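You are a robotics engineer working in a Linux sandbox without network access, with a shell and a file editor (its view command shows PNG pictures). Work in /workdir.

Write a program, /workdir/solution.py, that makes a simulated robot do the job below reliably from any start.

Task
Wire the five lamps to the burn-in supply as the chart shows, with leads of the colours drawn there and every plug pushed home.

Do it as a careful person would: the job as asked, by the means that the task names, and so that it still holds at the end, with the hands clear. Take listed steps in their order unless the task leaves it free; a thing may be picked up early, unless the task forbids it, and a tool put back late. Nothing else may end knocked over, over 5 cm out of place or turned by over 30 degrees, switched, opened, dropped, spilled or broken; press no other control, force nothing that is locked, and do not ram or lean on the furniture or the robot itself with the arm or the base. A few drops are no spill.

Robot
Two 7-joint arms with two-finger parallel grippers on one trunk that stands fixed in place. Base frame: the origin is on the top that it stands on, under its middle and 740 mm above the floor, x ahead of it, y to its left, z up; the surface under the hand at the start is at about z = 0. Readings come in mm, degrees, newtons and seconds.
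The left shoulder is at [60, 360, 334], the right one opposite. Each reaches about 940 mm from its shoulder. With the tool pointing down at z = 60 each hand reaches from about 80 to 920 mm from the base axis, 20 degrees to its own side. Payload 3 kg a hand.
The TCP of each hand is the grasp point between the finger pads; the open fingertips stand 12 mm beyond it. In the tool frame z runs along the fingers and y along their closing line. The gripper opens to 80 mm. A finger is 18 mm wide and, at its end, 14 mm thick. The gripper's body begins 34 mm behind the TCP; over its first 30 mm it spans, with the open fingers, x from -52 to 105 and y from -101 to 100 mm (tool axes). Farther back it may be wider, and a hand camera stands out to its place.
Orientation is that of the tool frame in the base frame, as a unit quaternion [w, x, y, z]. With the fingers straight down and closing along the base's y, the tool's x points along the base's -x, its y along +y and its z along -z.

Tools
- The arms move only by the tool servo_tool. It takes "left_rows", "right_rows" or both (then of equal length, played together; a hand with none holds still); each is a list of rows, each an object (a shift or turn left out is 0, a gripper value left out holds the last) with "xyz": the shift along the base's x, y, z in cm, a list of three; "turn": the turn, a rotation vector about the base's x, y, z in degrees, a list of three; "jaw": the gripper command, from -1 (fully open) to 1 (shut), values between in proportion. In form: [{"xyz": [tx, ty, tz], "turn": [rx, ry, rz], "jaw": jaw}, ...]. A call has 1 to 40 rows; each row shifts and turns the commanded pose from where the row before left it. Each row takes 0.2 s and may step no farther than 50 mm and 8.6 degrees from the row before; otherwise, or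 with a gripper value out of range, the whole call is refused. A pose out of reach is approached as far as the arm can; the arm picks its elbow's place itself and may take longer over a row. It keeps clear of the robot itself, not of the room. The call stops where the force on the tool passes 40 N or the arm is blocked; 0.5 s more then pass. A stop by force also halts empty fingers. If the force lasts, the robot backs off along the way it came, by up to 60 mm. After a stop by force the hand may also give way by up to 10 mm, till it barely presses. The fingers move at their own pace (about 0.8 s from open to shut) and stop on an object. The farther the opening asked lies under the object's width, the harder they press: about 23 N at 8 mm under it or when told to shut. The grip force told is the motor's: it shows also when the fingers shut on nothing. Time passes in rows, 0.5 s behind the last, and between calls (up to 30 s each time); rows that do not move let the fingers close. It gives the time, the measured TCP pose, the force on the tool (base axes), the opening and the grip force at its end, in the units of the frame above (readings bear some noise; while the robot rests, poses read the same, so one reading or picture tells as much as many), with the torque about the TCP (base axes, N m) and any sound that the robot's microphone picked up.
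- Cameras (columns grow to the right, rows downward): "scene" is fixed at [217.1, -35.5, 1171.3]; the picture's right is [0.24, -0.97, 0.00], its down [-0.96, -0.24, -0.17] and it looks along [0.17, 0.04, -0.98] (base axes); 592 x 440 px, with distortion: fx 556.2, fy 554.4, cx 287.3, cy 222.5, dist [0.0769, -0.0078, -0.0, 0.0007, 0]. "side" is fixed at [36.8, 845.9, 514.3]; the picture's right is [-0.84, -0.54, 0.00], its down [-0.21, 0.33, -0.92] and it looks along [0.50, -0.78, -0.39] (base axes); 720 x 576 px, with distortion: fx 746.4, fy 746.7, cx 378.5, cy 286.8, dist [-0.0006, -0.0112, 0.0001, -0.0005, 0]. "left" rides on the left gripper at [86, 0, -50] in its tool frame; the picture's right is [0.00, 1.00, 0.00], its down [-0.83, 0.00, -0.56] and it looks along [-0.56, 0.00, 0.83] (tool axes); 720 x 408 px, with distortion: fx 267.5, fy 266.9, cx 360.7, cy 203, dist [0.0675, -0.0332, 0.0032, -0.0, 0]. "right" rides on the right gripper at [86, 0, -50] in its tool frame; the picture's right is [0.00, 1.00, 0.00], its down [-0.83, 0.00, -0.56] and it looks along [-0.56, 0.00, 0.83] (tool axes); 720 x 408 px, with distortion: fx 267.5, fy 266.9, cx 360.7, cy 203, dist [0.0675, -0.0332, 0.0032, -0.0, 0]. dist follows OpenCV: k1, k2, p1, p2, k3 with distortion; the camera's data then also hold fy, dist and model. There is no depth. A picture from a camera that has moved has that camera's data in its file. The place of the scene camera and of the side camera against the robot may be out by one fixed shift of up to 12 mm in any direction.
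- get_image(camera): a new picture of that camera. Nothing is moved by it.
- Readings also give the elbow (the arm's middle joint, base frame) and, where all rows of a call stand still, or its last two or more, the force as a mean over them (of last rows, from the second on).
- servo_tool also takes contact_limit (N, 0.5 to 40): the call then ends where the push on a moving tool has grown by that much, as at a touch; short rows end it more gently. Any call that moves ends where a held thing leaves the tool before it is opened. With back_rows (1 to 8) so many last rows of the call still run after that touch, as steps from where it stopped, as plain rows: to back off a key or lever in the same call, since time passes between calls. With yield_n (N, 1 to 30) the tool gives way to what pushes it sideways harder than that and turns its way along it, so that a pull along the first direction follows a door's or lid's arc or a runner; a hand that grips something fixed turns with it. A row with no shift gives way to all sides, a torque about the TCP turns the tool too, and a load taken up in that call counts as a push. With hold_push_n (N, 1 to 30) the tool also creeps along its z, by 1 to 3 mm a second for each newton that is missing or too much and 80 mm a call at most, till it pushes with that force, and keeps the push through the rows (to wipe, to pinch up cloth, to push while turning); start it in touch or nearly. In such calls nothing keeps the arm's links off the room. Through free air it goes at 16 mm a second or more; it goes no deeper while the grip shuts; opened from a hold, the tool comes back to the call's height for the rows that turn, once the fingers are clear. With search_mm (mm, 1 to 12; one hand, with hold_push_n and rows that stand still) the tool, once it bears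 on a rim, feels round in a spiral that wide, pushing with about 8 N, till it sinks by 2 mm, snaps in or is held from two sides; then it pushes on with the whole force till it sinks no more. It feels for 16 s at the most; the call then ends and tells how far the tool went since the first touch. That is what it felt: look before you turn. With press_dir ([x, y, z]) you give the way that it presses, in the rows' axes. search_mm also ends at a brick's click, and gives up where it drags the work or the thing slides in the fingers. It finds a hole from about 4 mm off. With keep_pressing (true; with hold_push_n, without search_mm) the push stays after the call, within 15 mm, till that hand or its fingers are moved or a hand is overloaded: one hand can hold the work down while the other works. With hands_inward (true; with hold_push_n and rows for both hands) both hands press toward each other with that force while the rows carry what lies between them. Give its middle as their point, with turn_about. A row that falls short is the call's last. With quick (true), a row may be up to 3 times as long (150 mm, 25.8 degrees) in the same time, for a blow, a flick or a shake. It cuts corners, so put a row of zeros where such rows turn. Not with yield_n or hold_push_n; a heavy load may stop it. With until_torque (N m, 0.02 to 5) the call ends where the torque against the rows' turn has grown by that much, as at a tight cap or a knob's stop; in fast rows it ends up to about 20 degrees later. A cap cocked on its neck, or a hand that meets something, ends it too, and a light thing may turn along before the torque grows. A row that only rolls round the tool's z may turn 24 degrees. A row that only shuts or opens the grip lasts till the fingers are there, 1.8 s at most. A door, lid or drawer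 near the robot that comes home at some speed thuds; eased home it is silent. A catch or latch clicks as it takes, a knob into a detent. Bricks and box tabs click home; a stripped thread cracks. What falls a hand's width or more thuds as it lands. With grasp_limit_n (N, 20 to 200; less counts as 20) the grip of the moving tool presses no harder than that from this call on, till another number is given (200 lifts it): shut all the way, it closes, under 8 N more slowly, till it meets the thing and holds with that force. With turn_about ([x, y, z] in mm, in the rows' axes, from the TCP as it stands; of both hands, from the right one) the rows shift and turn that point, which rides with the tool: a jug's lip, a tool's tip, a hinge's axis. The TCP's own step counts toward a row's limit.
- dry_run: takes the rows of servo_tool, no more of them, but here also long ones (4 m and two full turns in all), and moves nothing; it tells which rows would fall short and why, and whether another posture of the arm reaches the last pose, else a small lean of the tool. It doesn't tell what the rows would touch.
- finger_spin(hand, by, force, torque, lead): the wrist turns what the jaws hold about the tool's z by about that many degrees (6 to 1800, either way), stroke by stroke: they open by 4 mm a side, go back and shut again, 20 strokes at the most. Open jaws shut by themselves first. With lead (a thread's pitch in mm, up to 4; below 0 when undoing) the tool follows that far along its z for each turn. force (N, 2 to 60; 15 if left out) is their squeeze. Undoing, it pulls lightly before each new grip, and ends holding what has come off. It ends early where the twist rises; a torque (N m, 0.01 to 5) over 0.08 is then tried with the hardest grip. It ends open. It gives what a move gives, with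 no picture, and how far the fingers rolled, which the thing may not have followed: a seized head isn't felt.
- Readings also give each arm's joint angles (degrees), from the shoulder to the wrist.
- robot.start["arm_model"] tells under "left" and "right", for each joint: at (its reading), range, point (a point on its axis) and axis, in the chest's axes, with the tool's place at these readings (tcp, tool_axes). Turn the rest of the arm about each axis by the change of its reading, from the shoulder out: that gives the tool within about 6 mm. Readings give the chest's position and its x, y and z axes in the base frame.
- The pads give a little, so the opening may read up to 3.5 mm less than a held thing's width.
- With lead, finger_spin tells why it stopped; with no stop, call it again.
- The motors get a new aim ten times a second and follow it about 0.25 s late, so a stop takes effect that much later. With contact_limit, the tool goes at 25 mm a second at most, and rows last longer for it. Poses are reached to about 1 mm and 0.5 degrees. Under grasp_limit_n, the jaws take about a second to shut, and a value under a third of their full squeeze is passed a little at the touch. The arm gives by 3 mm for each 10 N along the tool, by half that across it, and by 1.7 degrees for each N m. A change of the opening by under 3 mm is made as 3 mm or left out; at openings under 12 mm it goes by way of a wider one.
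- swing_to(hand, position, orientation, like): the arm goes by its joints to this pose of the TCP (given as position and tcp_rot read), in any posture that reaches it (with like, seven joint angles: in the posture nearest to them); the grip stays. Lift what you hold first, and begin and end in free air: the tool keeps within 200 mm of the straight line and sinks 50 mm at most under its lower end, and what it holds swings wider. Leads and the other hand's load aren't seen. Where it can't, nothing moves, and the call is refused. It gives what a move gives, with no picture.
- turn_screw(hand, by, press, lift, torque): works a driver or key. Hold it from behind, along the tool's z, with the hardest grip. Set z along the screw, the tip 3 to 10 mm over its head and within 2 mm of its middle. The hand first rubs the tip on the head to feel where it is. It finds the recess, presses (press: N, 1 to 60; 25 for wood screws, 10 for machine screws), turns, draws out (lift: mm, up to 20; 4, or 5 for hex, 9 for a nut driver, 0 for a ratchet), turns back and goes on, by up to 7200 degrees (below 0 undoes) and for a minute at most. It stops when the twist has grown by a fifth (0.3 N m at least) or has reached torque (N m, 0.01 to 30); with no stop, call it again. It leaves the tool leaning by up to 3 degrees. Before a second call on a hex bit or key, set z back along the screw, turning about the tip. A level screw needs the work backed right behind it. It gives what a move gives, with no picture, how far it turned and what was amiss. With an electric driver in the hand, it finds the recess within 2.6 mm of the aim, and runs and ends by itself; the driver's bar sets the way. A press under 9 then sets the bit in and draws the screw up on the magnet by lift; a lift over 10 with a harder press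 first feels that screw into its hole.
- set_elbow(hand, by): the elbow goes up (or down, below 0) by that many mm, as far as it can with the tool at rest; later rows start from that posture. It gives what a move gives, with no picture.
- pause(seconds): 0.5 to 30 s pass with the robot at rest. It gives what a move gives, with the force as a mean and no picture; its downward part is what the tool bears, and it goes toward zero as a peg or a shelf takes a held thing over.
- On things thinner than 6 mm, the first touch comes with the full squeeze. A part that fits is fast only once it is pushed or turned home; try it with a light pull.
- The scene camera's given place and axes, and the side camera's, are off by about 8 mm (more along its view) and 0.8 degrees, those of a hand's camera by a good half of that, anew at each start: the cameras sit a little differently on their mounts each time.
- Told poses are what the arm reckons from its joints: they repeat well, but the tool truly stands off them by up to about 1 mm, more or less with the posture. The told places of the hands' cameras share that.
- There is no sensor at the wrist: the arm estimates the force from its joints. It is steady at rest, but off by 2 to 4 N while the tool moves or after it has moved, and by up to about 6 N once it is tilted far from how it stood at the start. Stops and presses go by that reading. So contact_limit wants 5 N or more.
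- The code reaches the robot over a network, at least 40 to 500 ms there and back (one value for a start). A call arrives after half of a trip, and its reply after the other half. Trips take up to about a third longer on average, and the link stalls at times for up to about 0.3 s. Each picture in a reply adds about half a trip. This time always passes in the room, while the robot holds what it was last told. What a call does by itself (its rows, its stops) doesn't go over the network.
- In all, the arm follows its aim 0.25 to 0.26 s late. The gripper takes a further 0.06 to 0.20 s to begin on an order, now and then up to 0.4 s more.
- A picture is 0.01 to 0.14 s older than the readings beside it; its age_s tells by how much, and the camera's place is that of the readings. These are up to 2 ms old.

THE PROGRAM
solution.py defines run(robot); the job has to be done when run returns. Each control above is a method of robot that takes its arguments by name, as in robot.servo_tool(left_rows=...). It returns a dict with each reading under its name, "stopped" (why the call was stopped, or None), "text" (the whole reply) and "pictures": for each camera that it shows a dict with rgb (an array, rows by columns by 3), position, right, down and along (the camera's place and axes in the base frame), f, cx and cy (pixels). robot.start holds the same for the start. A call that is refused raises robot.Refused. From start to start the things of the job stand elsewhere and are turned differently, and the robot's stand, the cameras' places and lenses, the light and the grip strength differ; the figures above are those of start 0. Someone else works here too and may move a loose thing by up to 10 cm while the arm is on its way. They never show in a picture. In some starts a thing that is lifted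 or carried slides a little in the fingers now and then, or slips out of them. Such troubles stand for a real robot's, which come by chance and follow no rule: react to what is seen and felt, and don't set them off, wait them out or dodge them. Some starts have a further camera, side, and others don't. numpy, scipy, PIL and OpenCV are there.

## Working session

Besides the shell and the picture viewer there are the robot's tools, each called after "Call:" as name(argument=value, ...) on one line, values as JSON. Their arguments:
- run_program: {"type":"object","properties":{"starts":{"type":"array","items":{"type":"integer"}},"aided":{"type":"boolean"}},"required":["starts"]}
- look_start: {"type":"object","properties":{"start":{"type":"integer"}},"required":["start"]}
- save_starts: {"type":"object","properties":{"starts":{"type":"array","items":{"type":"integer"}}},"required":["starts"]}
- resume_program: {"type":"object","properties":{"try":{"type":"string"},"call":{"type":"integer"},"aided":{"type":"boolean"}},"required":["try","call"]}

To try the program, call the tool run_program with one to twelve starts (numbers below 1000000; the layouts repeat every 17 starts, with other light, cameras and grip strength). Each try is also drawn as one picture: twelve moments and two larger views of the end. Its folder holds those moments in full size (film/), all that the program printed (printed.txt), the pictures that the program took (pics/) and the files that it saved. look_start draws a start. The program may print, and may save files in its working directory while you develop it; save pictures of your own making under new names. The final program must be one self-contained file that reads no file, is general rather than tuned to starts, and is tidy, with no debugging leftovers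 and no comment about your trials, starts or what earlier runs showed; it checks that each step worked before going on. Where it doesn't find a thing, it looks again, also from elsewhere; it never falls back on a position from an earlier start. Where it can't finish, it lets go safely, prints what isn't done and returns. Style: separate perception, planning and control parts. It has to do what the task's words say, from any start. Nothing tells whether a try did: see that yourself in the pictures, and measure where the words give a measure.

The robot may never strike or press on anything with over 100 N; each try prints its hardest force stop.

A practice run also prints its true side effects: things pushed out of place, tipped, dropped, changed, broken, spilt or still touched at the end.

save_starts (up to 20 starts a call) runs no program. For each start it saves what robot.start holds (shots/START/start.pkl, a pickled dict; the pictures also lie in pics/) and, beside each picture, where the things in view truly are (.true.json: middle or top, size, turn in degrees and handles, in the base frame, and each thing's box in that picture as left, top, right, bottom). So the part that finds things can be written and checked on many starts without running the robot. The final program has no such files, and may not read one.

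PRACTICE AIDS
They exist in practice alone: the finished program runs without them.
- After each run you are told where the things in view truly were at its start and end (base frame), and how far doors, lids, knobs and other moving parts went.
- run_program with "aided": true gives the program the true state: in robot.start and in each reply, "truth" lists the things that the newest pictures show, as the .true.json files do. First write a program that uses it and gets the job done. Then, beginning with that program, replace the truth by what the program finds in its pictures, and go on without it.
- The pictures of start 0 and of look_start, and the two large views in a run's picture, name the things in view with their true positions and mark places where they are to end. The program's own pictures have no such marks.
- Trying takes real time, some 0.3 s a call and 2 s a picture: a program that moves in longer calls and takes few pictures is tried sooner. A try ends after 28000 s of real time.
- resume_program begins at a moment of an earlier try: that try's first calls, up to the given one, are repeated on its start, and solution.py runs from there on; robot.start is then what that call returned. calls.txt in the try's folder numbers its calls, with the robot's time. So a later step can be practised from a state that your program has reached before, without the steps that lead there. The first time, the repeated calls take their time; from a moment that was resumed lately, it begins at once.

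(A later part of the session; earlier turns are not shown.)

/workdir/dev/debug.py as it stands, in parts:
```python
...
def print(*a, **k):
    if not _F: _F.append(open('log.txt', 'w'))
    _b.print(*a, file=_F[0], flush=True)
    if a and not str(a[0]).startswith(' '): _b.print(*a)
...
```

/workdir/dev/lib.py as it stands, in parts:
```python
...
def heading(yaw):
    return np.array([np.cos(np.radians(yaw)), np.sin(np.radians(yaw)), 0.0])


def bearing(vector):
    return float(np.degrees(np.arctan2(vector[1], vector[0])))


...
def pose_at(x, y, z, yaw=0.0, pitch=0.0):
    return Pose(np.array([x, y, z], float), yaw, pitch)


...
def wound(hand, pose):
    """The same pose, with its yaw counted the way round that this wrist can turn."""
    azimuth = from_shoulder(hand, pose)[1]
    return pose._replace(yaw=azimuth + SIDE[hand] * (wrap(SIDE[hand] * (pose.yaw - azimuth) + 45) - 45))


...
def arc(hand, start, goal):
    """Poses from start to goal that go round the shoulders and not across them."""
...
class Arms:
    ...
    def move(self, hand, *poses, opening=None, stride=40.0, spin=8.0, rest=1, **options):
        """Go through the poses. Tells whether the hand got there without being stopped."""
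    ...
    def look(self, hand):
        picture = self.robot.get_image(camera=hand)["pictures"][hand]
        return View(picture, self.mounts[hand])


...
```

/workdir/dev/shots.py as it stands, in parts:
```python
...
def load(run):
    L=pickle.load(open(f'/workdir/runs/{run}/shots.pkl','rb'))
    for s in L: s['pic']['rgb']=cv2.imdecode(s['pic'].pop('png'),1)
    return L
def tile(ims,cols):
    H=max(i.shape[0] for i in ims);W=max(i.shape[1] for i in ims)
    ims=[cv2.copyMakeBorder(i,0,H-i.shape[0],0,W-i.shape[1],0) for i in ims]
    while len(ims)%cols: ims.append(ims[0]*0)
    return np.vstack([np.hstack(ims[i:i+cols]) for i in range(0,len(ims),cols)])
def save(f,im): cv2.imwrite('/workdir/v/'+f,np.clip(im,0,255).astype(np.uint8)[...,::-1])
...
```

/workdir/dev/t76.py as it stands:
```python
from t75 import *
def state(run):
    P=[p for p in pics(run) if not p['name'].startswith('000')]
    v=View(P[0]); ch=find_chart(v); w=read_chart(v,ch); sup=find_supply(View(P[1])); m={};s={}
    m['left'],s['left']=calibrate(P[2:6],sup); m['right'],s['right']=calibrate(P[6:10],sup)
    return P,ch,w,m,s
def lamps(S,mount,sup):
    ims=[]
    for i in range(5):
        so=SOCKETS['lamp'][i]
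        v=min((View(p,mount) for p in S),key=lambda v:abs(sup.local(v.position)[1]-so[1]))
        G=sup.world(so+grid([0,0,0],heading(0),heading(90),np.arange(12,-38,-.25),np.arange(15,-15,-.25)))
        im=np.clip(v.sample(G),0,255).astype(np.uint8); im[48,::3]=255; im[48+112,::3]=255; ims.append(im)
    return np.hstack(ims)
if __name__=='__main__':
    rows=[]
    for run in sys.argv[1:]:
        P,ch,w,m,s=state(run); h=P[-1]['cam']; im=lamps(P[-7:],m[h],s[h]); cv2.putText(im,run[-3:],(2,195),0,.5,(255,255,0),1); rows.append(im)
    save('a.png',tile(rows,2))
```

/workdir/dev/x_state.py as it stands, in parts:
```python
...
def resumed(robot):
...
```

```bash
cd /workdir; cat src/00_head.py; cat dev/x_film.py dev/mkres3.py dev/x_go.py; ls runs/066_start367 runs/066_start367/film; ls runs/066_start367/pics | sed -n 60,120p | tr '\n' ' '
```

```text
"""Wire the five lamps to the burn-in supply as the chart shows.

The chart is read and the supply is located with the hands' cameras. Then, over and over, the table is mapped, a plug
is chosen, grasped after a second look from close by, and pressed into its socket till it is heard to snap in.
A lead whose plugs cannot be grasped is first laid out afresh. At the end all ten plugs are checked.

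Lengths are in mm, angles in degrees and forces in newtons, in the robot's base frame unless said otherwise.
"""
import re
from collections import Counter, namedtuple
from contextlib import suppress
from heapq import merge
from itertools import chain, islice, product

import cv2
import numpy as np
from scipy.ndimage import map_coordinates, maximum_filter1d
from scipy.optimize import least_squares, minimize
from scipy.spatial import ConvexHull, cKDTree
from scipy.spatial.transform import Rotation

UP, NOWHERE = np.array([0.0, 0.0, 1.0]), np.zeros((0, 3))

# The robot.
HANDS = ("left", "right")
SIDE = {"left": 1, "right": -1}
SHOULDER, WRIST = np.array([60.0, 360.0, 334.0]), 210.0
FINGERS_DOWN = np.diag([-1.0, 1.0, -1.0])
FINGERTIP_FROM_CAMERA = np.array([0.0, 28.0, 94.0])

# The supply and its lamps, in its own frame: from the foot of its front face's middle, x into the face.
SOCKET_PITCH, SOCKET_RADIUS = 65.0, 7.0
SOCKETS = {
    "supply": np.array([[0.0, SOCKET_PITCH * (2 - i), 40.0] for i in range(5)]),
    "lamp": np.array([[80.0, SOCKET_PITCH * (2 - i), 98.0] for i in range(5)]),
}
LENS_X, LENS_Z, LENS_RADIUS = 109.0, 132.0, 19.0
TABLE_HALF_WIDTH, TABLE_BEHIND_SUPPLY = 740.0, 275.0

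# The chart: its lean, the pitch of its columns, and how far up its face the lamps' tiles and the lines' ends are.
CHART_LEAN, CHART_PITCH, CHART_TILES = np.radians(28.0), 66.7, 229.0
CHART_STUBS = {"lamp": 191.0, "supply": 86.0}

# The leads. Hues and saturations are relative to the background; a plug's lengths count from its body's middle.
COLOURS = ("red", "orange", "green", "blue", "black")
HUES = np.array([0.0, -28.0, -145.0, 103.0])
EDGE_SATURATIONS = (0.55, 0.6, 0.36, 0.63)
PLUG_RADIUS, PLUG_FRONT, PLUG_BACK, PLUG_END, PIN = 7.0, 14.0, 12.0, 24.0, 10.0
CABLE_LENGTH, CABLE_RADIUS, SHADOW_WIDTH, TRACE_STEP = 400.0, 2.0, 6.0, 6.0

# Holds: how the fingers are set, what they read with a plug or a cable between them, and what a hold may cost.
GRASP_OPENING, GRASP_HEIGHT, GRASP_BEHIND = 28.0, 14.5, 2.0
PINCH_PITCHES = (0.0, -15.0, 18.0, 32.0)
PLUG_WIDTHS, CABLE_WIDTHS = (12.0, 14.9), (0.7, 4.4)
FAIR_GRASP, WORST_GRASP, MOVING_COST = 4.0, 6.5, 2.0

# Ways: their heights, and their distances from things, from the other arm's shoulder and from the supply.
LOOK_HEIGHT, TOW_HEIGHT, INSPECTION_HEIGHT, OVER_LAMPS, TRAVEL_HEIGHT = 110.0, 110.0, 160.0, 180.0, 320.0
HANG_HEIGHT, HANG_BEHIND, HOIST = 440.0, 55.0, 140.0
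CABLE_DROP, CABLE_RECOIL = 88.0, 42.0
CLEARANCE, STAND_OFF = 4.0, 26.0
LOW_BERTH, HIGH_BERTH, SUPPLY_BERTH = 275.0, 330.0, (-40.0, 200.0)

# Pushes, and how far a plug stands out at the most when it is home, and at the least with a cable pinched behind it.
SNAG_FORCE, PUSH_FORCE = 12.0, 22.0
HOME_GAP, PINCH_GAP = 0.8, 2.0

# How many steps the job may take, and how often in a row a lead may be laid at the same place.
MOST_STEPS, MOST_REPEATS = 90, 4


# ----------------------------------------------------------------------------------------------------------------------
# Geometry
# ----------------------------------------------------------------------------------------------------------------------


def other(hand):
    return HANDS[1 - HANDS.index(hand)]


def turn(axis, degrees):
    """The matrix of a turn about "y" or "z"."""
    c, s = np.cos(np.radians(degrees)), np.sin(np.radians(degrees))
    return np.array([[c, -s, 0], [s, c, 0], [0, 0, 1]] if axis == "z" else [[c, 0, s], [0, 1, 0], [-s, 0, c]])


def heading(yaw):
    return np.array([np.cos(np.radians(yaw)), np.sin(np.radians(yaw)), 0.0])


def bearing(vector):
    return float(np.degrees(np.arctan2(vector[1], vector[0])))


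def wrap(degrees):
    return (degrees + 180.0) % 360.0 - 180.0


class Frame:
    """A frame standing on the table: an origin and a turn about the vertical."""

    def __init__(self, x, y, yaw):
        self.origin, self.yaw = np.array([x, y, 0.0]), yaw
        self.axes = turn("z", yaw)

    def world(self, points):
        return np.asarray(points, float) @ self.axes.T + self.origin

    def local(self, points):
        return (np.asarray(points, float) - self.origin) @ self.axes


class Pose(namedtuple("Pose", "xyz yaw pitch", defaults=(0.0, 0.0))):
    """A hand's pose. With no yaw and pitch, the fingers point down and close along y."""

    @property
    def axes(self):
        return turn("z", self.yaw) @ turn("y", self.pitch) @ FINGERS_DOWN

    def shifted(self, shift):
        return self._replace(xyz=np.asarray(self.xyz, float) + shift)

    def at_height(self, z):
        return self._replace(xyz=np.array([self.xyz[0], self.xyz[1], z]))


def pose_at(x, y, z, yaw=0.0, pitch=0.0):
    return Pose(np.array([x, y, z], float), yaw, pitch)


def lattice(xs, ys, zs):
    return np.array(list(product(xs, ys, zs)), float)


def box(low, high):
    return lattice(*zip(low, high))


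def line(start, end, pitch=12.0):
    return np.linspace(start, end, int(np.linalg.norm(end - start) / pitch) + 2)


def grid(origin, u_axis, v_axis, u_values, v_values):
    """Points of a plane; rows run along u, columns along v."""
    return (np.asarray(origin, float) + np.asarray(u_values)[:, None, None] * u_axis
            + np.asarray(v_values)[None, :, None] * v_axis)


def thinned(points, cell=2.0):
    """One of the points for each cell of the table."""
    return points[np.unique(np.round(points[:, :2] / cell), axis=0, return_index=True)[1]]


class Solid:
    """A convex obstacle."""

    def __init__(self, corners):
        planes = np.unique(ConvexHull(corners).equations.round(5), axis=0).astype(np.float32)
        self.normals, self.offsets = planes[:, :3], planes[:, 3]

    def clearance(self, points):
        return (np.asarray(points, np.float32) @ self.normals.T + self.offsets).max(axis=-1)

    def hides(self, eye, points, margin):
        """Which of the points lie behind the solid, or in it, as seen from the eye."""
        enter, leave = np.zeros(points.shape[:-1]), np.ones(points.shape[:-1])
        for normal, offset in zip(self.normals, self.offsets - margin):
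            near, far = eye @ normal + offset, points @ normal + offset
            crossing = near / np.where(far == near, 1e-9, near - far)
            if near > 0:
                enter = np.maximum(enter, np.where(far < near, crossing, 2.0))
            else:
                leave = np.minimum(leave, np.where(far > near, crossing, 1.0))
        return enter <= leave


def supply_solids(supply):
    parts = [((0, -173, 0), (171, 173, 69)), ((79, -161, 69), (141, 161, 135)),
             ((17, -199, 0), (45, 199, 12)), ((125, -199, 0), (153, 199, 12))]
    return [Solid(supply.world(box(*part))) for part in parts]


def on_chart(along, up):
    """A point of the chart's face, in the chart's frame."""
    along, up = np.broadcast_arrays(along, up)
    return np.stack([up * np.sin(CHART_LEAN), along, up * np.cos(CHART_LEAN)], -1)


def chart_solid(chart):
    sides = np.array([-178.0, 246.0])
    foot, top = on_chart(sides, 0.0), on_chart(sides, 303.0)
    return Solid(chart.world(np.vstack([foot, top, foot + [195, 0, 0]])))


WORK_AREA = Solid(box((-20, -640, 0), (640, 640, 100)))
ROBOT_SOLIDS = [Solid(box((-90, -70, 0), (70, 70, 600)))] + [
    Solid(box((-100, 360 * side - 105, 0), (140, 360 * side + 100, 400))) for side in (1, -1)]



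MOST_STEPS = 6
_carry = Job.carry
def _filmed(self, hold, poses):
    if len(poses) < 4 or max(p.xyz[2] for p in poses) < 400:
        return _carry(self, hold, poses)
    print(" way", [(*np.round(p.xyz).tolist(), round(p.yaw)) for p in poses])
    for k, pose in enumerate(poses):
        if not self.arms.move(hold.hand, pose, contact_limit=SNAG_FORCE, rest=0):
            return False
        if pose.xyz[2] > TRAVEL_HEIGHT and all(p.xyz[2] <= TRAVEL_HEIGHT for p in poses[k + 1:]):
            self.arms.raise_elbow(hold.hand)
        self.arms.robot.get_image(camera="side" if "side" in _CAMS else "scene")
    return True
Job.carry = _filmed
_CAMS = ["side"]
# mkres3.py RUN "colour:row:hand,..." : state of a plain run with the given ends in
from t76 import *
P,ch,w,m,s=state(sys.argv[1]); f=lambda F:(float(F.origin[0]),float(F.origin[1]),float(F.yaw))
pl={tuple(e.split(':')[:2]):e.split(':')[2] for e in sys.argv[2].split(',') if e}
out={0:({h:m[h].tolist() for h in HANDS},{h:f(s[h]) for h in HANDS},f(ch),w,pl)}
t=open('x_state.py').read().split('\n'); t=[f'_STATES = {out!r}' if l.startswith('_STATES') else l for l in t]; open('x_state.py','w').write('\n'.join(t))


def run(robot):
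    job = resumed(robot); job.study = lambda: None
    try:
        job.work()
    except (GiveUp, robot.Refused) as trouble:
        print(f"Not done: {trouble}.", job.plan.undone())
    job.withdraw()
runs/066_start367:
calls.txt
film
film.png
pics
printed.txt
solution.py

runs/066_start367/film:
00_0s.png
01_22s.png
02_64s.png
03_133s.png
04_186s.png
05_305s.png
06_387s.png
07_580s.png
08_738s.png
09_967s.png
10_1331s.png
11_1465s.png
149_left.png 169_left.json 169_left.png 171_left.json 171_left.png 174_right.json 174_right.png 179_left.json 179_left.png 202_left.json 202_left.png 204_left.json 204_left.png 208_right.json 208_right.png 212_right.json 212_right.png 214_right.json 214_right.png 216_right.json 216_right.png 219_left.json 219_left.png 225_left.json 225_left.png 242_left.json 242_left.png 245_left.json 245_left.png 248_right.json 248_right.png 252_right.json 252_right.png 275_right.json 275_right.png 277_right.json 277_right.png 280_left.json 280_left.png 285_right.json 285_right.png 303_right.json 303_right.png 305_right.json 305_right.png 309_left.json 309_left.png 312_right.json 312_right.png 314_right.json 314_right.png 316_right.json 316_right.png 318_right.json 318_right.png 321_left.json 321_left.png 323_left.json 323_left.png 325_left.json 325_left.png 
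```

```bash
cd /workdir; ls runs/066_start367/pics | grep png | tr '\n' ' '; grep -c get_image runs/066_start367/calls.txt; grep -n get_image runs/066_start367/calls.txt | awk '{printf "%s ", $1}' | sed 's/[0-9]*://g'; cat dev/t78.py
```

```text
000_left.png 000_right.png 000_scene.png 000_side.png 004_left.png 006_left.png 010_left.png 013_left.png 015_left.png 018_left.png 025_right.png 027_right.png 030_right.png 032_right.png 035_right.png 037_right.png 041_left.png 048_left.png 073_left.png 076_left.png 079_right.png 084_left.png 109_left.png 111_left.png 115_right.png 119_left.png 139_left.png 141_left.png 145_right.png 149_left.png 169_left.png 171_left.png 174_right.png 179_left.png 202_left.png 204_left.png 208_right.png 212_right.png 214_right.png 216_right.png 219_left.png 225_left.png 242_left.png 245_left.png 248_right.png 252_right.png 275_right.png 277_right.png 280_left.png 285_right.png 303_right.png 305_right.png 309_left.png 312_right.png 314_right.png 316_right.png 318_right.png 321_left.png 323_left.png 325_left.png 330_left.png 332_left.png 334_left.png 337_right.png 340_left.png 342_left.png 344_left.png 346_left.png 350_right.png 352_right.png 354_right.png 374_right.png 376_right.png 379_left.png 382_right.png 384_right.png 386_right.png 389_right.png 392_left.png 394_left.png 396_left.png 400_right.png 418_right.png 420_right.png 423_left.png 426_right.png 428_right.png 430_right.png 432_right.png 435_left.png 438_left.png 440_left.png 445_right.png 463_right.png 465_right.png 468_left.png 471_right.png 473_right.png 475_right.png 477_right.png 480_left.png 482_left.png 484_left.png 99
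3 5 8 10 12 14 19 21 23 25 27 29 32 36 56 58 61 65 86 88 91 95 112 114 117 121 138 140 143 147 168 170 173 177 179 181 184 189 205 207 210 214 235 237 240 245 262 264 267 270 272 274 276 279 281 283 287 289 291 294 297 299 301 303 306 308 310 329 331 334 337 339 341 343 346 348 350 354 371 373 376 379 381 383 385 388 390 392 397 414 416 419 422 424 426 428 431 433 435 # front surveys + close looks of a plain run
from t76 import *
run=sys.argv[1]
P,ch,w,m,s=state(run); sup=s['left']
calls=[l.split() for l in open(f'/workdir/runs/{run}/calls.txt')]; G_=[c for c in calls if c[3]=='get_image']
print(len(P),len(G_))
groups=[]
for p,c in zip(P[10:],G_[10:]):
    pos=np.array(p['position']); p['call']=int(c[0]); p['t']=c[1]
    loc=sup.local(pos)
    if pos[2]>380:
        if abs(loc[1])<20 and loc[0]<-100: groups.append([[p],[]])
        elif groups: groups[-1][0].append(p)
    elif groups: groups[-1][1].append(p)
print(len(groups),[(k,g[0][0]['call'],len(g[1])) for k,g in enumerate(groups)])
st=2.2; xs=np.arange(600,70,-st); ys=np.arange(360,-600,-st); G=grid([0,0,5],heading(0),heading(90),xs,ys); px=lambda p:(int((360-p[1])/st),int((600-p[0])/st)); ims=[]
for k,(shots,close) in [(k,groups[k]) for k in map(int,sys.argv[2].split(","))]:
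    im=np.zeros(G.shape,np.float32); best=np.full(G.shape[:2],1e9)
    for p in shots[:3] if len(shots)<5 else [shots[0],shots[1],shots[4]]:
        v=View(p); d=np.linalg.norm((G-v.position)[...,:2]*[.5,1],axis=-1); d[~(v.shows(G)&(v.project(G)[...,1]<v.finger_row))]=1e9
        c=v.sample(G); c*=np.array([170,160,135])/np.median(c[d<1e8],axis=0); im[d<best]=c[d<best]; best=np.minimum(best,d)
    im=np.clip(im,0,255).astype(np.uint8)
    for p in close[:3]:
        told=np.array([p['right'],p['down'],p['along']]).T; tcp=np.array(p['position'])+told@np.array([0,43.4,89.7]); cv2.circle(im,px(tcp),8,(255,255,0),1)
    cv2.putText(im,f"{k} #{shots[0]['call']} n{len(shots)} {close[0]['cam'] if close else ''}",(4,14),0,.5,(0,255,255),1); ims.append(im)
save('a.png',tile(ims,4))
```

View /workdir/runs/066_start367/film.png

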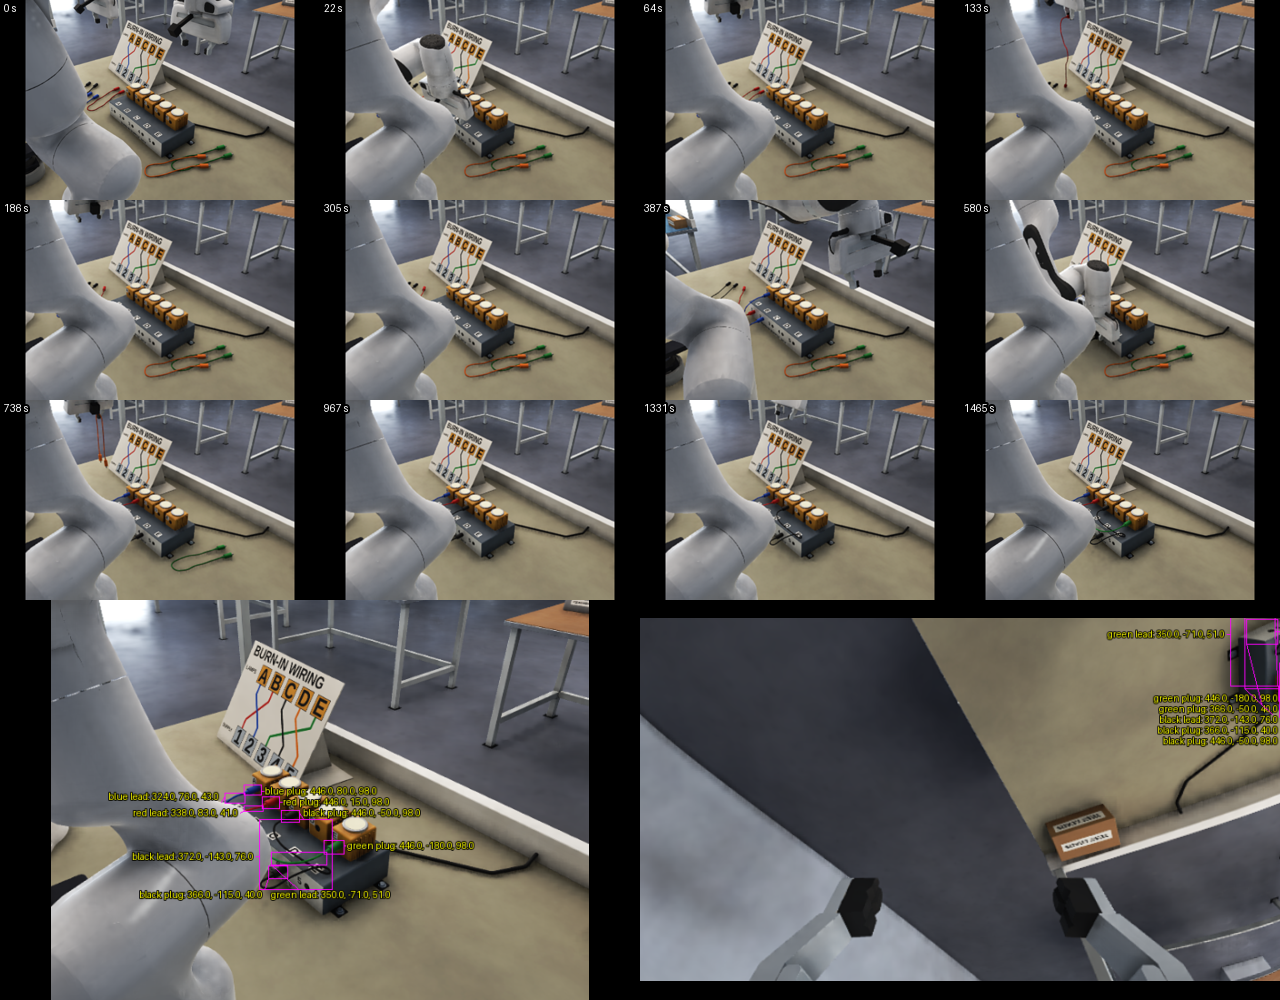

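```bash
cd /workdir/runs/066_start367; python3 -c "
import cv2,numpy as np
n=['pics/225_left.png','pics/242_left.png','pics/245_left.png','pics/280_left.png']
ims=[cv2.imread(f) for f in n]
a=np.vstack([np.hstack(ims[:2]),np.hstack(ims[2:])])
f=cv2.imread('film/08_738s.png'); print(f.shape)
f=cv2.resize(f[0:260,100:420],None,fx=2,fy=2)
pad=np.zeros((f.shape[0],a.shape[1],3),np.uint8); pad[:,:f.shape[1]]=f
cv2.imwrite('/workdir/v/a.png',np.vstack([a,pad]))
"; python3 -c "
import json
for n in ['225_left','242_left']:
    print(json.load(open('pics/%s.json'%n)))"
```

```text
(400, 640, 3)
{'position': [316.5, -163.6, 160.6], 'right': [0.9663, -0.2572, 0.0069], 'down': [-0.2164, -0.7979, 0.5626], 'along': [-0.1392, -0.5452, -0.8267], 'f': 267.5, 'cx': 360.7, 'cy': 203.0, 'fy': 266.9, 'dist': [0.0675, -0.0332, 0.0032, -0.0, 0], 'model': 'radial', 'age_s': 0.12}
{'position': [262.2, -51.0, 461.4], 'right': [0.0001, 1.0, 0.0035], 'down': [0.9862, -0.0006, 0.1655], 'along': [0.1655, 0.0034, -0.9862], 'f': 267.5, 'cx': 360.7, 'cy': 203.0, 'fy': 266.9, 'dist': [0.0675, -0.0332, 0.0032, -0.0, 0], 'model': 'radial', 'age_s': 0.098}
```

View /workdir/v/a.png

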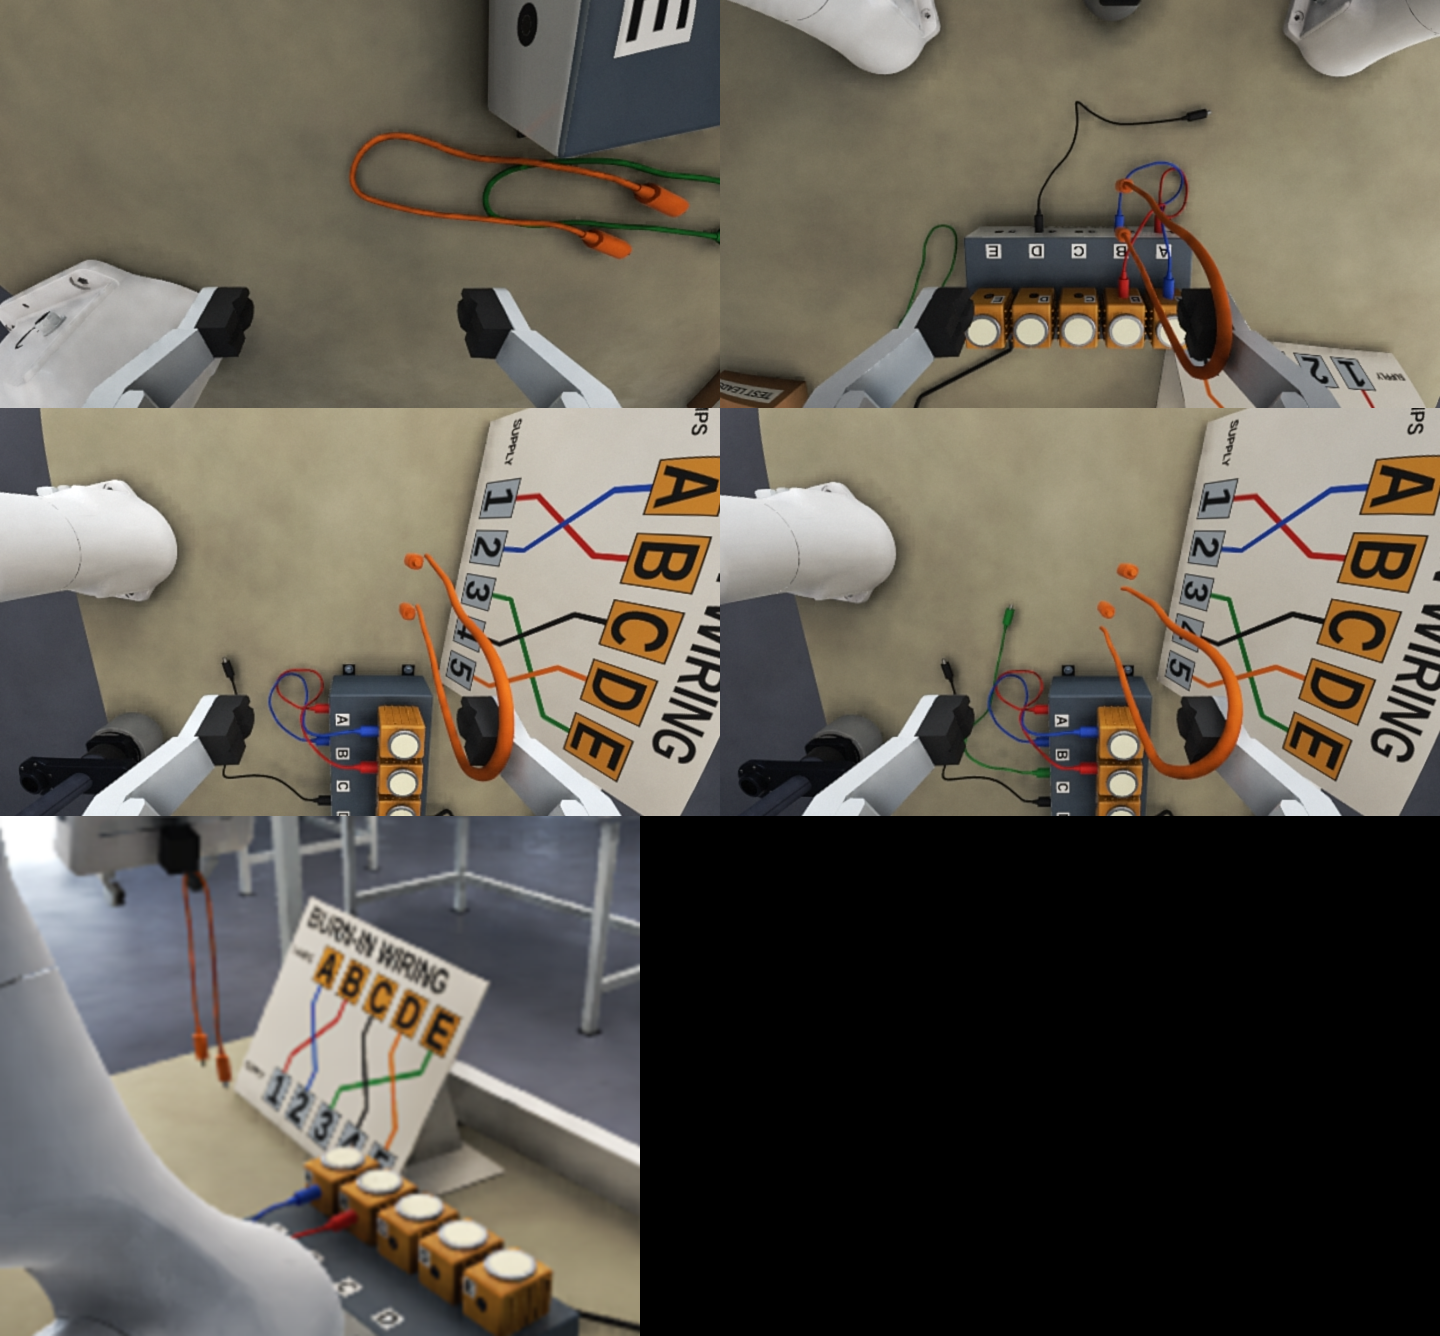

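```bash
cd /workdir; cat src/10_view.py; cat dev/x_state.py | cut -c1-200; cat dev/debug.py; cat dev/shots.py; cat dev/build.sh; cat dev/t76.py
```

```text
# ----------------------------------------------------------------------------------------------------------------------
# Perception
# ----------------------------------------------------------------------------------------------------------------------


class View:
    """A picture with its camera, whose told place is corrected by the mount: a shift and a rotation vector."""

    def __init__(self, picture, mount=np.zeros(6)):
        self.picture = picture
        self.rgb = picture["rgb"]
        told = np.array([picture["right"], picture["down"], picture["along"]], float).T
        self.position = np.asarray(picture["position"], float) + told @ mount[:3]
        self.axes = told @ Rotation.from_rotvec(mount[3:], degrees=True).as_matrix()
        self.focal = np.array([picture["f"], picture.get("fy", picture["f"])], float)
        self.centre = np.array([picture["cx"], picture["cy"]], float)
        self.dist = np.asarray(picture.get("dist", np.zeros(5)), float)
        self.finger_row = self.project(picture["position"] + told @ FINGERTIP_FROM_CAMERA)[1] - 4

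    def project(self, points):
        """Pixels of base-frame points; far outside the picture for points out of view."""
        seen = (np.asarray(points, float) - self.position) @ self.axes
        depth = np.maximum(seen[..., 2], 1e-3)
        x, y = seen[..., 0] / depth, seen[..., 1] / depth
        k1, k2, p1, p2, k3 = self.dist
        r2 = np.minimum(x * x + y * y, 3.0)
        gain = 1 + r2 * (k1 + r2 * (k2 + r2 * k3))
        bent = np.stack([x * gain + 2 * p1 * x * y + p2 * (r2 + 2 * x * x),
                         y * gain + p1 * (r2 + 2 * y * y) + 2 * p2 * x * y], -1)
        bent = np.where((r2 < 3.0)[..., None], bent, 10.0)
        return bent * self.focal + self.centre

    def shows(self, points, border=3):
        """Which of the points lie within the picture."""
        pixels = self.project(points)
        size = np.array(self.rgb.shape[1::-1])
        return np.all((pixels > border) & (pixels < size - 1 - border), axis=-1)

    def sample(self, points, image=None):
        """Values of the picture, or of an image like it, at a 2-D array of points."""
        image = self.rgb.astype(np.float32) if image is None else image
        pixels = self.project(points).astype(np.float32)
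        return cv2.remap(image, pixels[..., 0], pixels[..., 1], cv2.INTER_LINEAR)


def ring_match(image, step, radius, band):
    """Correlation at each pixel with a disc's rim, bright inside."""
    half = int(np.ceil((radius + band) / step))
    r = np.hypot(*np.mgrid[-half:half + 1, -half:half + 1]) * step
    ring = (np.abs(r - radius) <= band).astype(np.float32)
    ring /= ring.sum()
    shape = np.clip((radius - r) / (0.5 * band) + 0.5, 0, 1)
    shape = (shape - (shape * ring).sum())
    kernel = (shape * ring / np.sqrt((shape ** 2 * ring).sum())).astype(np.float32)
    mean = cv2.filter2D(image, -1, ring)
    spread = np.sqrt(np.maximum(cv2.filter2D(image * image, -1, ring) - mean * mean, 0) + 9.0)
    return cv2.filter2D(image, -1, kernel) / spread




_STATES = {0: ({'left': [2.8107167537170525, -4.311197768124761, 1.8616990394046407, 0.18884191174181653, -0.6885881233200235, -0.022790935833494695], 'right': [1.223983475944547, -1.3555910088769563,
def resumed(robot):
    mounts, sups, chart, wiring, plugged = _STATES[min(_STATES, key=lambda t: abs(t - robot.start["clock"]))]
    job = Job(robot)
    job.arms.mounts = {h: np.array(m) for h, m in mounts.items()}
    job.plan = Planner({h: Frame(*s) for h, s in sups.items()}, Frame(*chart), wiring)
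    job.plan.plugged = dict(plugged)
    job.last_hand = min(HANDS, key=lambda h: abs(job.arms.position(h)[1]))
    return job

# ---------------- development hooks ----------------
import pickle as _pickle, time as _time, traceback as _tb
_LOG = []
import builtins as _b
_F = []
def print(*a, **k):
    if not _F: _F.append(open('log.txt', 'w'))
    _b.print(*a, file=_F[0], flush=True)
    if a and not str(a[0]).startswith(' '): _b.print(*a)
class _Spy:
    def __init__(s, robot):
        s._r = robot; s.start = robot.start; s.Refused = robot.Refused; s.n = 0; s.last = robot.start
    def __getattr__(s, name):
        f = getattr(s._r, name)
        def call(**kw):
            s.n += 1
            try:
                r = f(**kw)
            except s.Refused as e:
                print(f'  #{s.n} {name} REFUSED {e}'); raise
            if name == 'get_image':
                cam = kw['camera']; p = dict(r['pictures'][cam])
                p['png'] = cv2.imencode('.png', p.pop('rgb'))[1]
                _LOG.append(dict(n=s.n, cam=cam, pic=p, truth=r.get('truth'), state={k: v for k, v in s.last.items() if k.startswith(('left', 'right'))}, tag=_TAG[0], by='/'.join([f.name for f in _tb.extract_stack() if f.name != 'g'][-5:-2])))
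                print(f'  #{s.n} image {cam} shot{len(_LOG)-1}')
            elif name == 'dry_run':
                print(f'  #{s.n} dry', r['text'][:170].replace('\n', ' | '))
            else:
                s.last = r
                if r['stopped'] and r['stopped'] not in _SEEN: _SEEN.add(r['stopped']); print('  STOPPED', repr(r['stopped']))
                h = kw.get('hand') or ('left' if 'left_rows' in kw else 'right')
                ex = [l for l in r['text'].split('\n') if not l.startswith(('left_', 'right_', 'chest', 'clock', 'truth', 'left joints', 'right joints'))]
                print(f"  #{s.n} {name[:5]} {h[0]} t={r['clock']:.0f} p={r[h+'_position']} F={r[h+'_contact_force']} w={r[h+'_gripper_width']} j={[round(j) for j in r[h+'_joint angles']]}", *ex)
            return r
        return call
_TAG = [""]; _SEEN = set()
np.set_printoptions(precision=1, suppress=True, legacy="1.25")
_run = run
def run(robot):
    t = _time.time()
    try:
        _run(_Spy(robot))
    finally:
        _pickle.dump(_LOG, open('shots.pkl', 'wb'))
        print('real time', round(_time.time() - t), 'cpu', round(_time.process_time()))

def _wrap(cls, name, before=None, after=None):
    f = getattr(cls, name)
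    def g(self, *a, **k):
        if before: before(self, *a, **k)
        r = f(self, *a, **k)
        if after: after(self, r, *a, **k)
        return r
    setattr(cls, name, g)
_SN = [0, 0]
def _pushed(s, r, hold):
    seat = s.plan.seat(hold.hand, hold.colour)
    print("   pushed", hold.colour, hold.hand, np.round(Frame(*seat.xyz[:2], seat.yaw).local(s.arms.position(hold.hand)) - seat.xyz[2] * UP, 1), int(r))
    if not r: print("FAILED push", hold.colour)
def _scene(s, scene, wide=False):
    print(" scene", [(p.colour, *np.round(p.xyz[:2]).tolist(), round(p.yaw), round(p.score, 2), len(scene.cable_of(p))) for p in scene.plugs])
_wrap(Job, "close_look", after=lambda s, r, *a: print("  close", r))
_wrap(Job, "take", after=lambda s, r, hold, exact: r or print("MISSED", hold.colour))
_wrap(Job, "way_down", after=lambda s, r, *a: print(" landing", r and r[-1]))
_wrap(Job, "lay", after=lambda s, r, hold, way: r or print("FAILED lay", hold.colour))
_wrap(Job, "put_back", before=lambda s, hold, way: print("PUTBACK", hold.colour, s.arms.state["stopped"]))
_wrap(Job, "move_lead", before=lambda s, scene, hold: print(" tow", hold))
_wrap(Job, "connect", before=lambda s, scene, hold, spot: print(" connect", hold, s.plan.next_row(hold.colour), spot))
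_wrap(Job, "unplug", before=lambda s, scene, end: print("UNPLUG", end))
_wrap(Planner, "overhang", after=lambda s, r, scene, colour: print("OVERHANG", colour, r))
_wrap(Job, "reseat", before=lambda s, end: print(" reseat", end))
_wrap(Job, "regrip", before=lambda s, *a: print(" regrip"))
_wrap(Job, "push_home", after=_pushed)
_wrap(Job, "survey", after=_scene)
_wrap(Job, "step", before=lambda s: _SN.__setitem__(0, _SN[0] + 1))
_wrap(Job, "inspect", before=lambda s: print("inspect", s.arms.heard["pop"]))
_wrap(Job, "inspect", after=lambda s, r: r and print("done in", _SN[0], "clock", round(s.arms.state["clock"])))
_stand_out = stand_out
def stand_out(maps, supply, socket, colour):
    r = _stand_out(maps, supply, socket, colour); _GAPS.append((colour, r and round(r, 1))); return r
_GAPS = []
_wrap(Job, "doubtful", after=lambda s, r: (print("gaps", *[f"{c}:{g}" for c, g in _GAPS]), _GAPS.clear()))
import pickle,cv2,numpy as np
def load(run):
    L=pickle.load(open(f'/workdir/runs/{run}/shots.pkl','rb'))
    for s in L: s['pic']['rgb']=cv2.imdecode(s['pic'].pop('png'),1)
    return L
def tile(ims,cols):
    H=max(i.shape[0] for i in ims);W=max(i.shape[1] for i in ims)
    ims=[cv2.copyMakeBorder(i,0,H-i.shape[0],0,W-i.shape[1],0) for i in ims]
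    while len(ims)%cols: ims.append(ims[0]*0)
    return np.vstack([np.hstack(ims[i:i+cols]) for i in range(0,len(ims),cols)])
def save(f,im): cv2.imwrite('/workdir/v/'+f,np.clip(im,0,255).astype(np.uint8)[...,::-1])
RUNS=[f'006_start{i}' for i in (1,2,3,4,5,8,9,10,11,14,15,16)]
#!/bin/bash
# build.sh [extra files...]
cd /workdir; cat src/*.py "$@" > solution.py; python3 -c "import ast;ast.parse(open('/workdir/solution.py').read())"; cat src/*.py > dev/lib.py
from t75 import *
def state(run):
    P=[p for p in pics(run) if not p['name'].startswith('000')]
    v=View(P[0]); ch=find_chart(v); w=read_chart(v,ch); sup=find_supply(View(P[1])); m={};s={}
    m['left'],s['left']=calibrate(P[2:6],sup); m['right'],s['right']=calibrate(P[6:10],sup)
    return P,ch,w,m,s
def lamps(S,mount,sup):
    ims=[]
    for i in range(5):
        so=SOCKETS['lamp'][i]
        v=min((View(p,mount) for p in S),key=lambda v:abs(sup.local(v.position)[1]-so[1]))
        G=sup.world(so+grid([0,0,0],heading(0),heading(90),np.arange(12,-38,-.25),np.arange(15,-15,-.25)))
        im=np.clip(v.sample(G),0,255).astype(np.uint8); im[48,::3]=255; im[48+112,::3]=255; ims.append(im)
    return np.hstack(ims)
if __name__=='__main__':
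    rows=[]
    for run in sys.argv[1:]:
        P,ch,w,m,s=state(run); h=P[-1]['cam']; im=lamps(P[-7:],m[h],s[h]); cv2.putText(im,run[-3:],(2,195),0,.5,(255,255,0),1); rows.append(im)
    save('a.png',tile(rows,2))
```

```bash
cd /workdir; cat > dev/x_shed.py <<'EOF'


def run(robot):
    job = resumed(robot); arms = job.arms; hand = "left"
    print("at", arms.aim[hand])
    def roll(total):
        n = int(abs(total) // 8)
        rows = [{"turn": (np.sign(total) * 8.0 * heading(yaw)).tolist()}] * n + [{"xyz": [0, 0, 0]}] * 3
        print("roll", total, robot.dry_run(left_rows=rows)["text"][:200])
        robot.servo_tool(left_rows=rows)
        robot.get_image(camera="left")
    yaw = arms.aim[hand].yaw
    robot.get_image(camera="left")
    for t in (48, 8, 8, 8, -72, -48, -8, -8, -8, 72):
        roll(t)
EOF
dev/build.sh dev/x_state.py dev/x_shed.py dev/debug.py
```

```text
(no output)
```

Call:
resume_program(try="066_start367", call=203)

```text
start 367: the program ran to its end; ended at 758 s after 31 calls; force stops 0; side effects: none; picture: runs/067_start367/film.png
truly, at the start (base frame, mm): red lead middle [407.0, 241.0, 3.0]; red plug middle [520.0, 290.0, 7.0], turned -87.0 degrees; red plug middle [522.0, 246.0, 7.0], turned -87.0 degrees; blue lead middle [280.0, 275.0, 4.0]; blue plug middle [387.0, 329.0, 7.0], turned -70.0 degrees; blue plug middle [400.0, 288.0, 7.0], turned -74.0 degrees; green lead middle [463.0, -309.0, 3.0]; green plug middle [582.0, -328.0, 7.0], turned -110.0 degrees; green plug middle [567.0, -370.0, 7.0], turned -110.0 degrees; black lead middle [340.0, 352.0, 3.0]; black plug middle [433.0, 428.0, 7.0], turned -61.0 degrees; black plug middle [455.0, 390.0, 7.0], turned -61.0 degrees; orange lead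 middle [374.0, -275.0, 4.0]; orange plug middle [491.0, -314.0, 7.0], turned -128.0 degrees; orange plug middle [464.0, -348.0, 7.0], turned -128.0 degrees; wiring chart middle [692.0, 317.0, 133.0], turned -96.0 degrees
truly, at the end (base frame, mm): red lead middle [337.0, 83.0, 42.0]; red plug middle [446.0, 15.0, 98.0], turned 90.0 degrees; red plug middle [366.0, 80.0, 40.0], turned -90.0 degrees; blue lead middle [323.0, 76.0, 43.0]; blue plug middle [446.0, 80.0, 98.0], turned 90.0 degrees; blue plug middle [366.0, 15.0, 40.0], turned -90.0 degrees; green lead middle [463.0, -309.0, 3.0]; green plug middle [582.0, -328.0, 7.0], turned -110.0 degrees; green plug middle [567.0, -370.0, 7.0], turned -110.0 degrees; black lead middle [228.0, -27.0, 22.0]; black plug middle [366.0, -115.0, 40.0], turned -90.0 degrees; black plug middle [192.0, 140.0, 8.0], turned -172.0 degrees; orange lead middle [173.0, 59.0, 5.0]; orange plug middle [288.0, 22.0, 7.0], turned -129.0 degrees; orange plug middle [266.0, -11.0, 7.0], turned -121.0 degrees
at Pose(xyz=array([275.8, -18.5, 339.3]), yaw=-119.99874292799525, pitch=0.11459621927555494)
roll 48 every row is in reach
roll 8 every row is in reach
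roll 8 every row is in reach
roll 8 every row is in reach
roll -72 every row is in reach
roll -48 every row is in reach
roll -8 every row is in reach
roll -8 every row is in reach
roll -8 every row is in reach
roll 72 every row is in reach
real time 16 cpu 1
```

```bash
cd /workdir; dev/build.sh; cd dev; python3 -c "
from shots import *
L=load('067_start367')
save('a.png',tile([cv2.resize(s['pic']['rgb'],None,fx=.55,fy=.55) for s in L],4))
"
```

```text
(no output)
```

View /workdir/v/a.png

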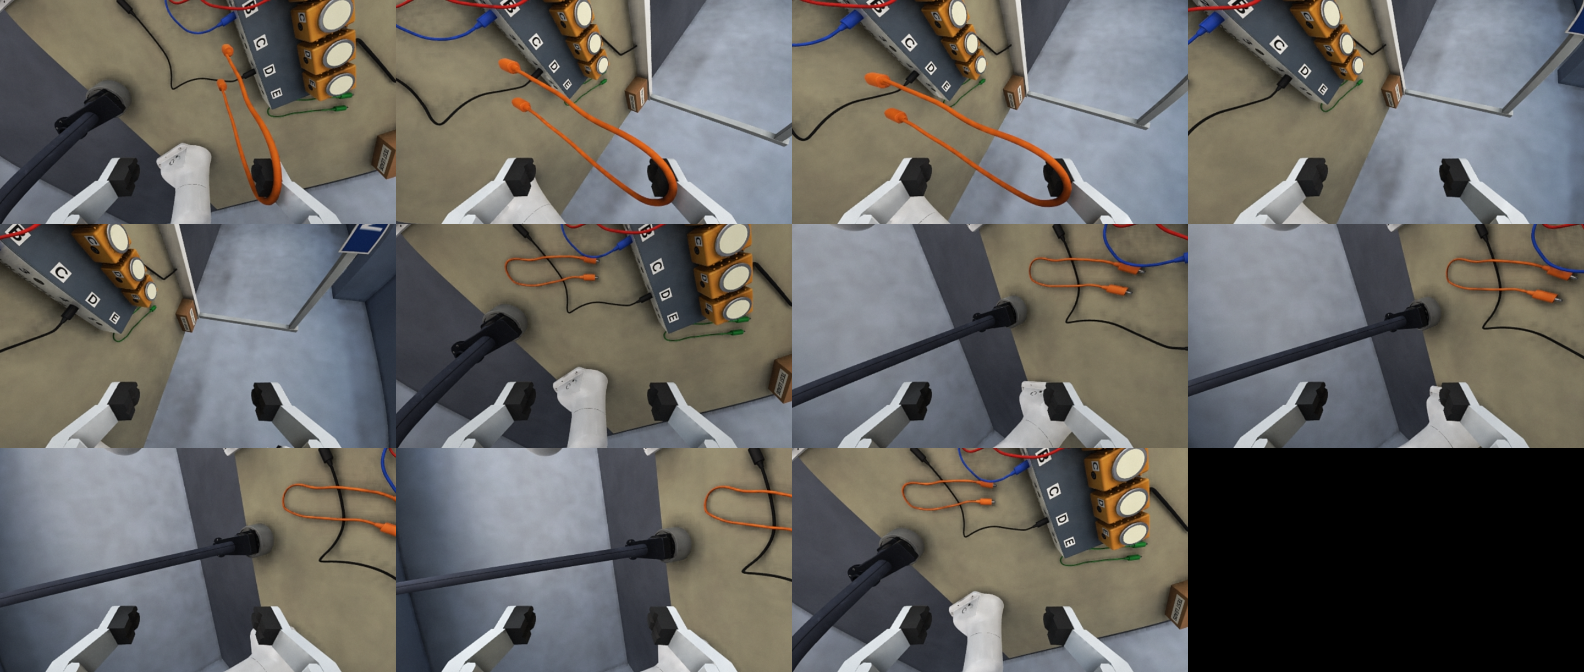

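```bash
cd /workdir; cat > dev/x_shed.py <<'EOF'


def run(robot):
    job = resumed(robot); arms = job.arms; hand = "left"
    arms.look(hand)
    for k in range(10):
        pose = arms.aim[hand]
        arms.move(hand, pose._replace(yaw=pose.yaw + 16), rest=2)
        arms.look(hand)
    for place in ((220, 170), (250, 0), (250, -200), (450, 350), (550, 500), (200, 560), (500, -350)):
        for z in (380,):
            pose = wound(hand, pose_at(*place, z, bearing(place)))
            if not arms.move(hand, *arc(hand, arms.aim[hand], pose), rest=2):
                print("short", place); continue
            arms.look(hand)
            arms.move(hand, pose._replace(yaw=pose.yaw + 16), rest=2)
            arms.look(hand)
            arms.move(hand, pose)
            for side in (1, -1):
                rows = [{"turn": (8.0 * side * heading(pose.yaw)).tolist()}] * 9
                print(place, side, robot.dry_run(left_rows=rows)["text"][:150].replace("\n", "|"))
EOF
dev/build.sh dev/x_state.py dev/x_shed.py dev/debug.py
```

```text
(no output)
```

Call:
resume_program(try="066_start367", call=203)

```text
start 367: the program ran to its end; ended at 801 s after 64 calls; force stops 0; side effects: bi orange is still touched; picture: runs/068_start367/film.png
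truly, at the start (base frame, mm): red lead middle [407.0, 241.0, 3.0]; red plug middle [520.0, 290.0, 7.0], turned -87.0 degrees; red plug middle [522.0, 246.0, 7.0], turned -87.0 degrees; blue lead middle [280.0, 275.0, 4.0]; blue plug middle [387.0, 329.0, 7.0], turned -70.0 degrees; blue plug middle [400.0, 288.0, 7.0], turned -74.0 degrees; green lead middle [463.0, -309.0, 3.0]; green plug middle [582.0, -328.0, 7.0], turned -110.0 degrees; green plug middle [567.0, -370.0, 7.0], turned -110.0 degrees; black lead middle [340.0, 352.0, 3.0]; black plug middle [433.0, 428.0, 7.0], turned -61.0 degrees; black plug middle [455.0, 390.0, 7.0], turned -61.0 degrees; orange lead middle [374.0, -275.0, 4.0]; orange plug middle [491.0, -314.0, 7.0], turned -128.0 degrees; orange plug middle [464.0, -348.0, 7.0], turned -128.0 degrees; wiring chart middle [692.0, 317.0, 133.0], turned -96.0 degrees
truly, at the end (base frame, mm): red lead middle [337.0, 83.0, 42.0]; red plug middle [446.0, 15.0, 98.0], turned 90.0 degrees; red plug middle [366.0, 80.0, 40.0], turned -90.0 degrees; blue lead middle [323.0, 76.0, 43.0]; blue plug middle [446.0, 80.0, 98.0], turned 90.0 degrees; blue plug middle [366.0, 15.0, 40.0], turned -90.0 degrees; green lead middle [463.0, -309.0, 3.0]; green plug middle [582.0, -328.0, 7.0], turned -110.0 degrees; green plug middle [567.0, -370.0, 7.0], turned -110.0 degrees; black lead middle [228.0, -27.0, 22.0]; black plug middle [366.0, -115.0, 40.0], turned -90.0 degrees; black plug middle [192.0, 140.0, 8.0], turned -168.0 degrees; orange lead middle [624.0, -135.0, 301.0]; orange plug middle [603.0, -126.0, 182.0], turned -23.0 degrees; orange plug middle [658.0, -151.0, 184.0], turned -22.0 degrees
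(220, 170) 1 every row is in reach
(220, 170) -1 left hand would fall short: row 5, 6, 7, 8, 9 (row 5: joint 2, 4 at its end (1 is at the shoulder); short by 1.0 mm and 8.0 degrees; no clear posture 
(250, 0) 1 every row is in reach
(250, 0) -1 every row is in reach
(250, -200) 1 left hand would fall short: row 3, 4, 5, 6, 7, 8, 9 (row 3: the arm would meet the other arm; short by 0.0 mm and 6.0 degrees; no clear posture reache
(250, -200) -1 every row is in reach
(450, 350) 1 every row is in reach
(450, 350) -1 every row is in reach
(550, 500) 1 every row is in reach
(550, 500) -1 every row is in reach
(200, 560) 1 every row is in reach
(200, 560) -1 every row is in reach
short (500, -350)
real time 50 cpu 1
```

```bash
cd /workdir; dev/build.sh; cd dev; python3 -c "
from shots import *
L=load('068_start367')
save('a.png',tile([cv2.resize(s['pic']['rgb'],None,fx=.42,fy=.42) for s in L],5))
"; cat t75.py | head -30
```

```text
from lib import *; from shots import *; import json,glob,sys
def pics(run):
    out=[]
    for f in sorted(glob.glob(f'/workdir/runs/{run}/pics/*.json'),key=lambda f:int(f.split('/')[-1].split('_')[0])):
        d=json.load(open(f)); d['rgb']=cv2.imread(f[:-4]+'png')[...,::-1].copy(); d['cam']=f.split('_')[-1][:-5]; d['name']=f.split('/')[-1]; out.append(d)
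    return out
if __name__=='__main__':
    P=pics(sys.argv[1]); print([p['name'] for p in P[:14]], P[0].keys())
```

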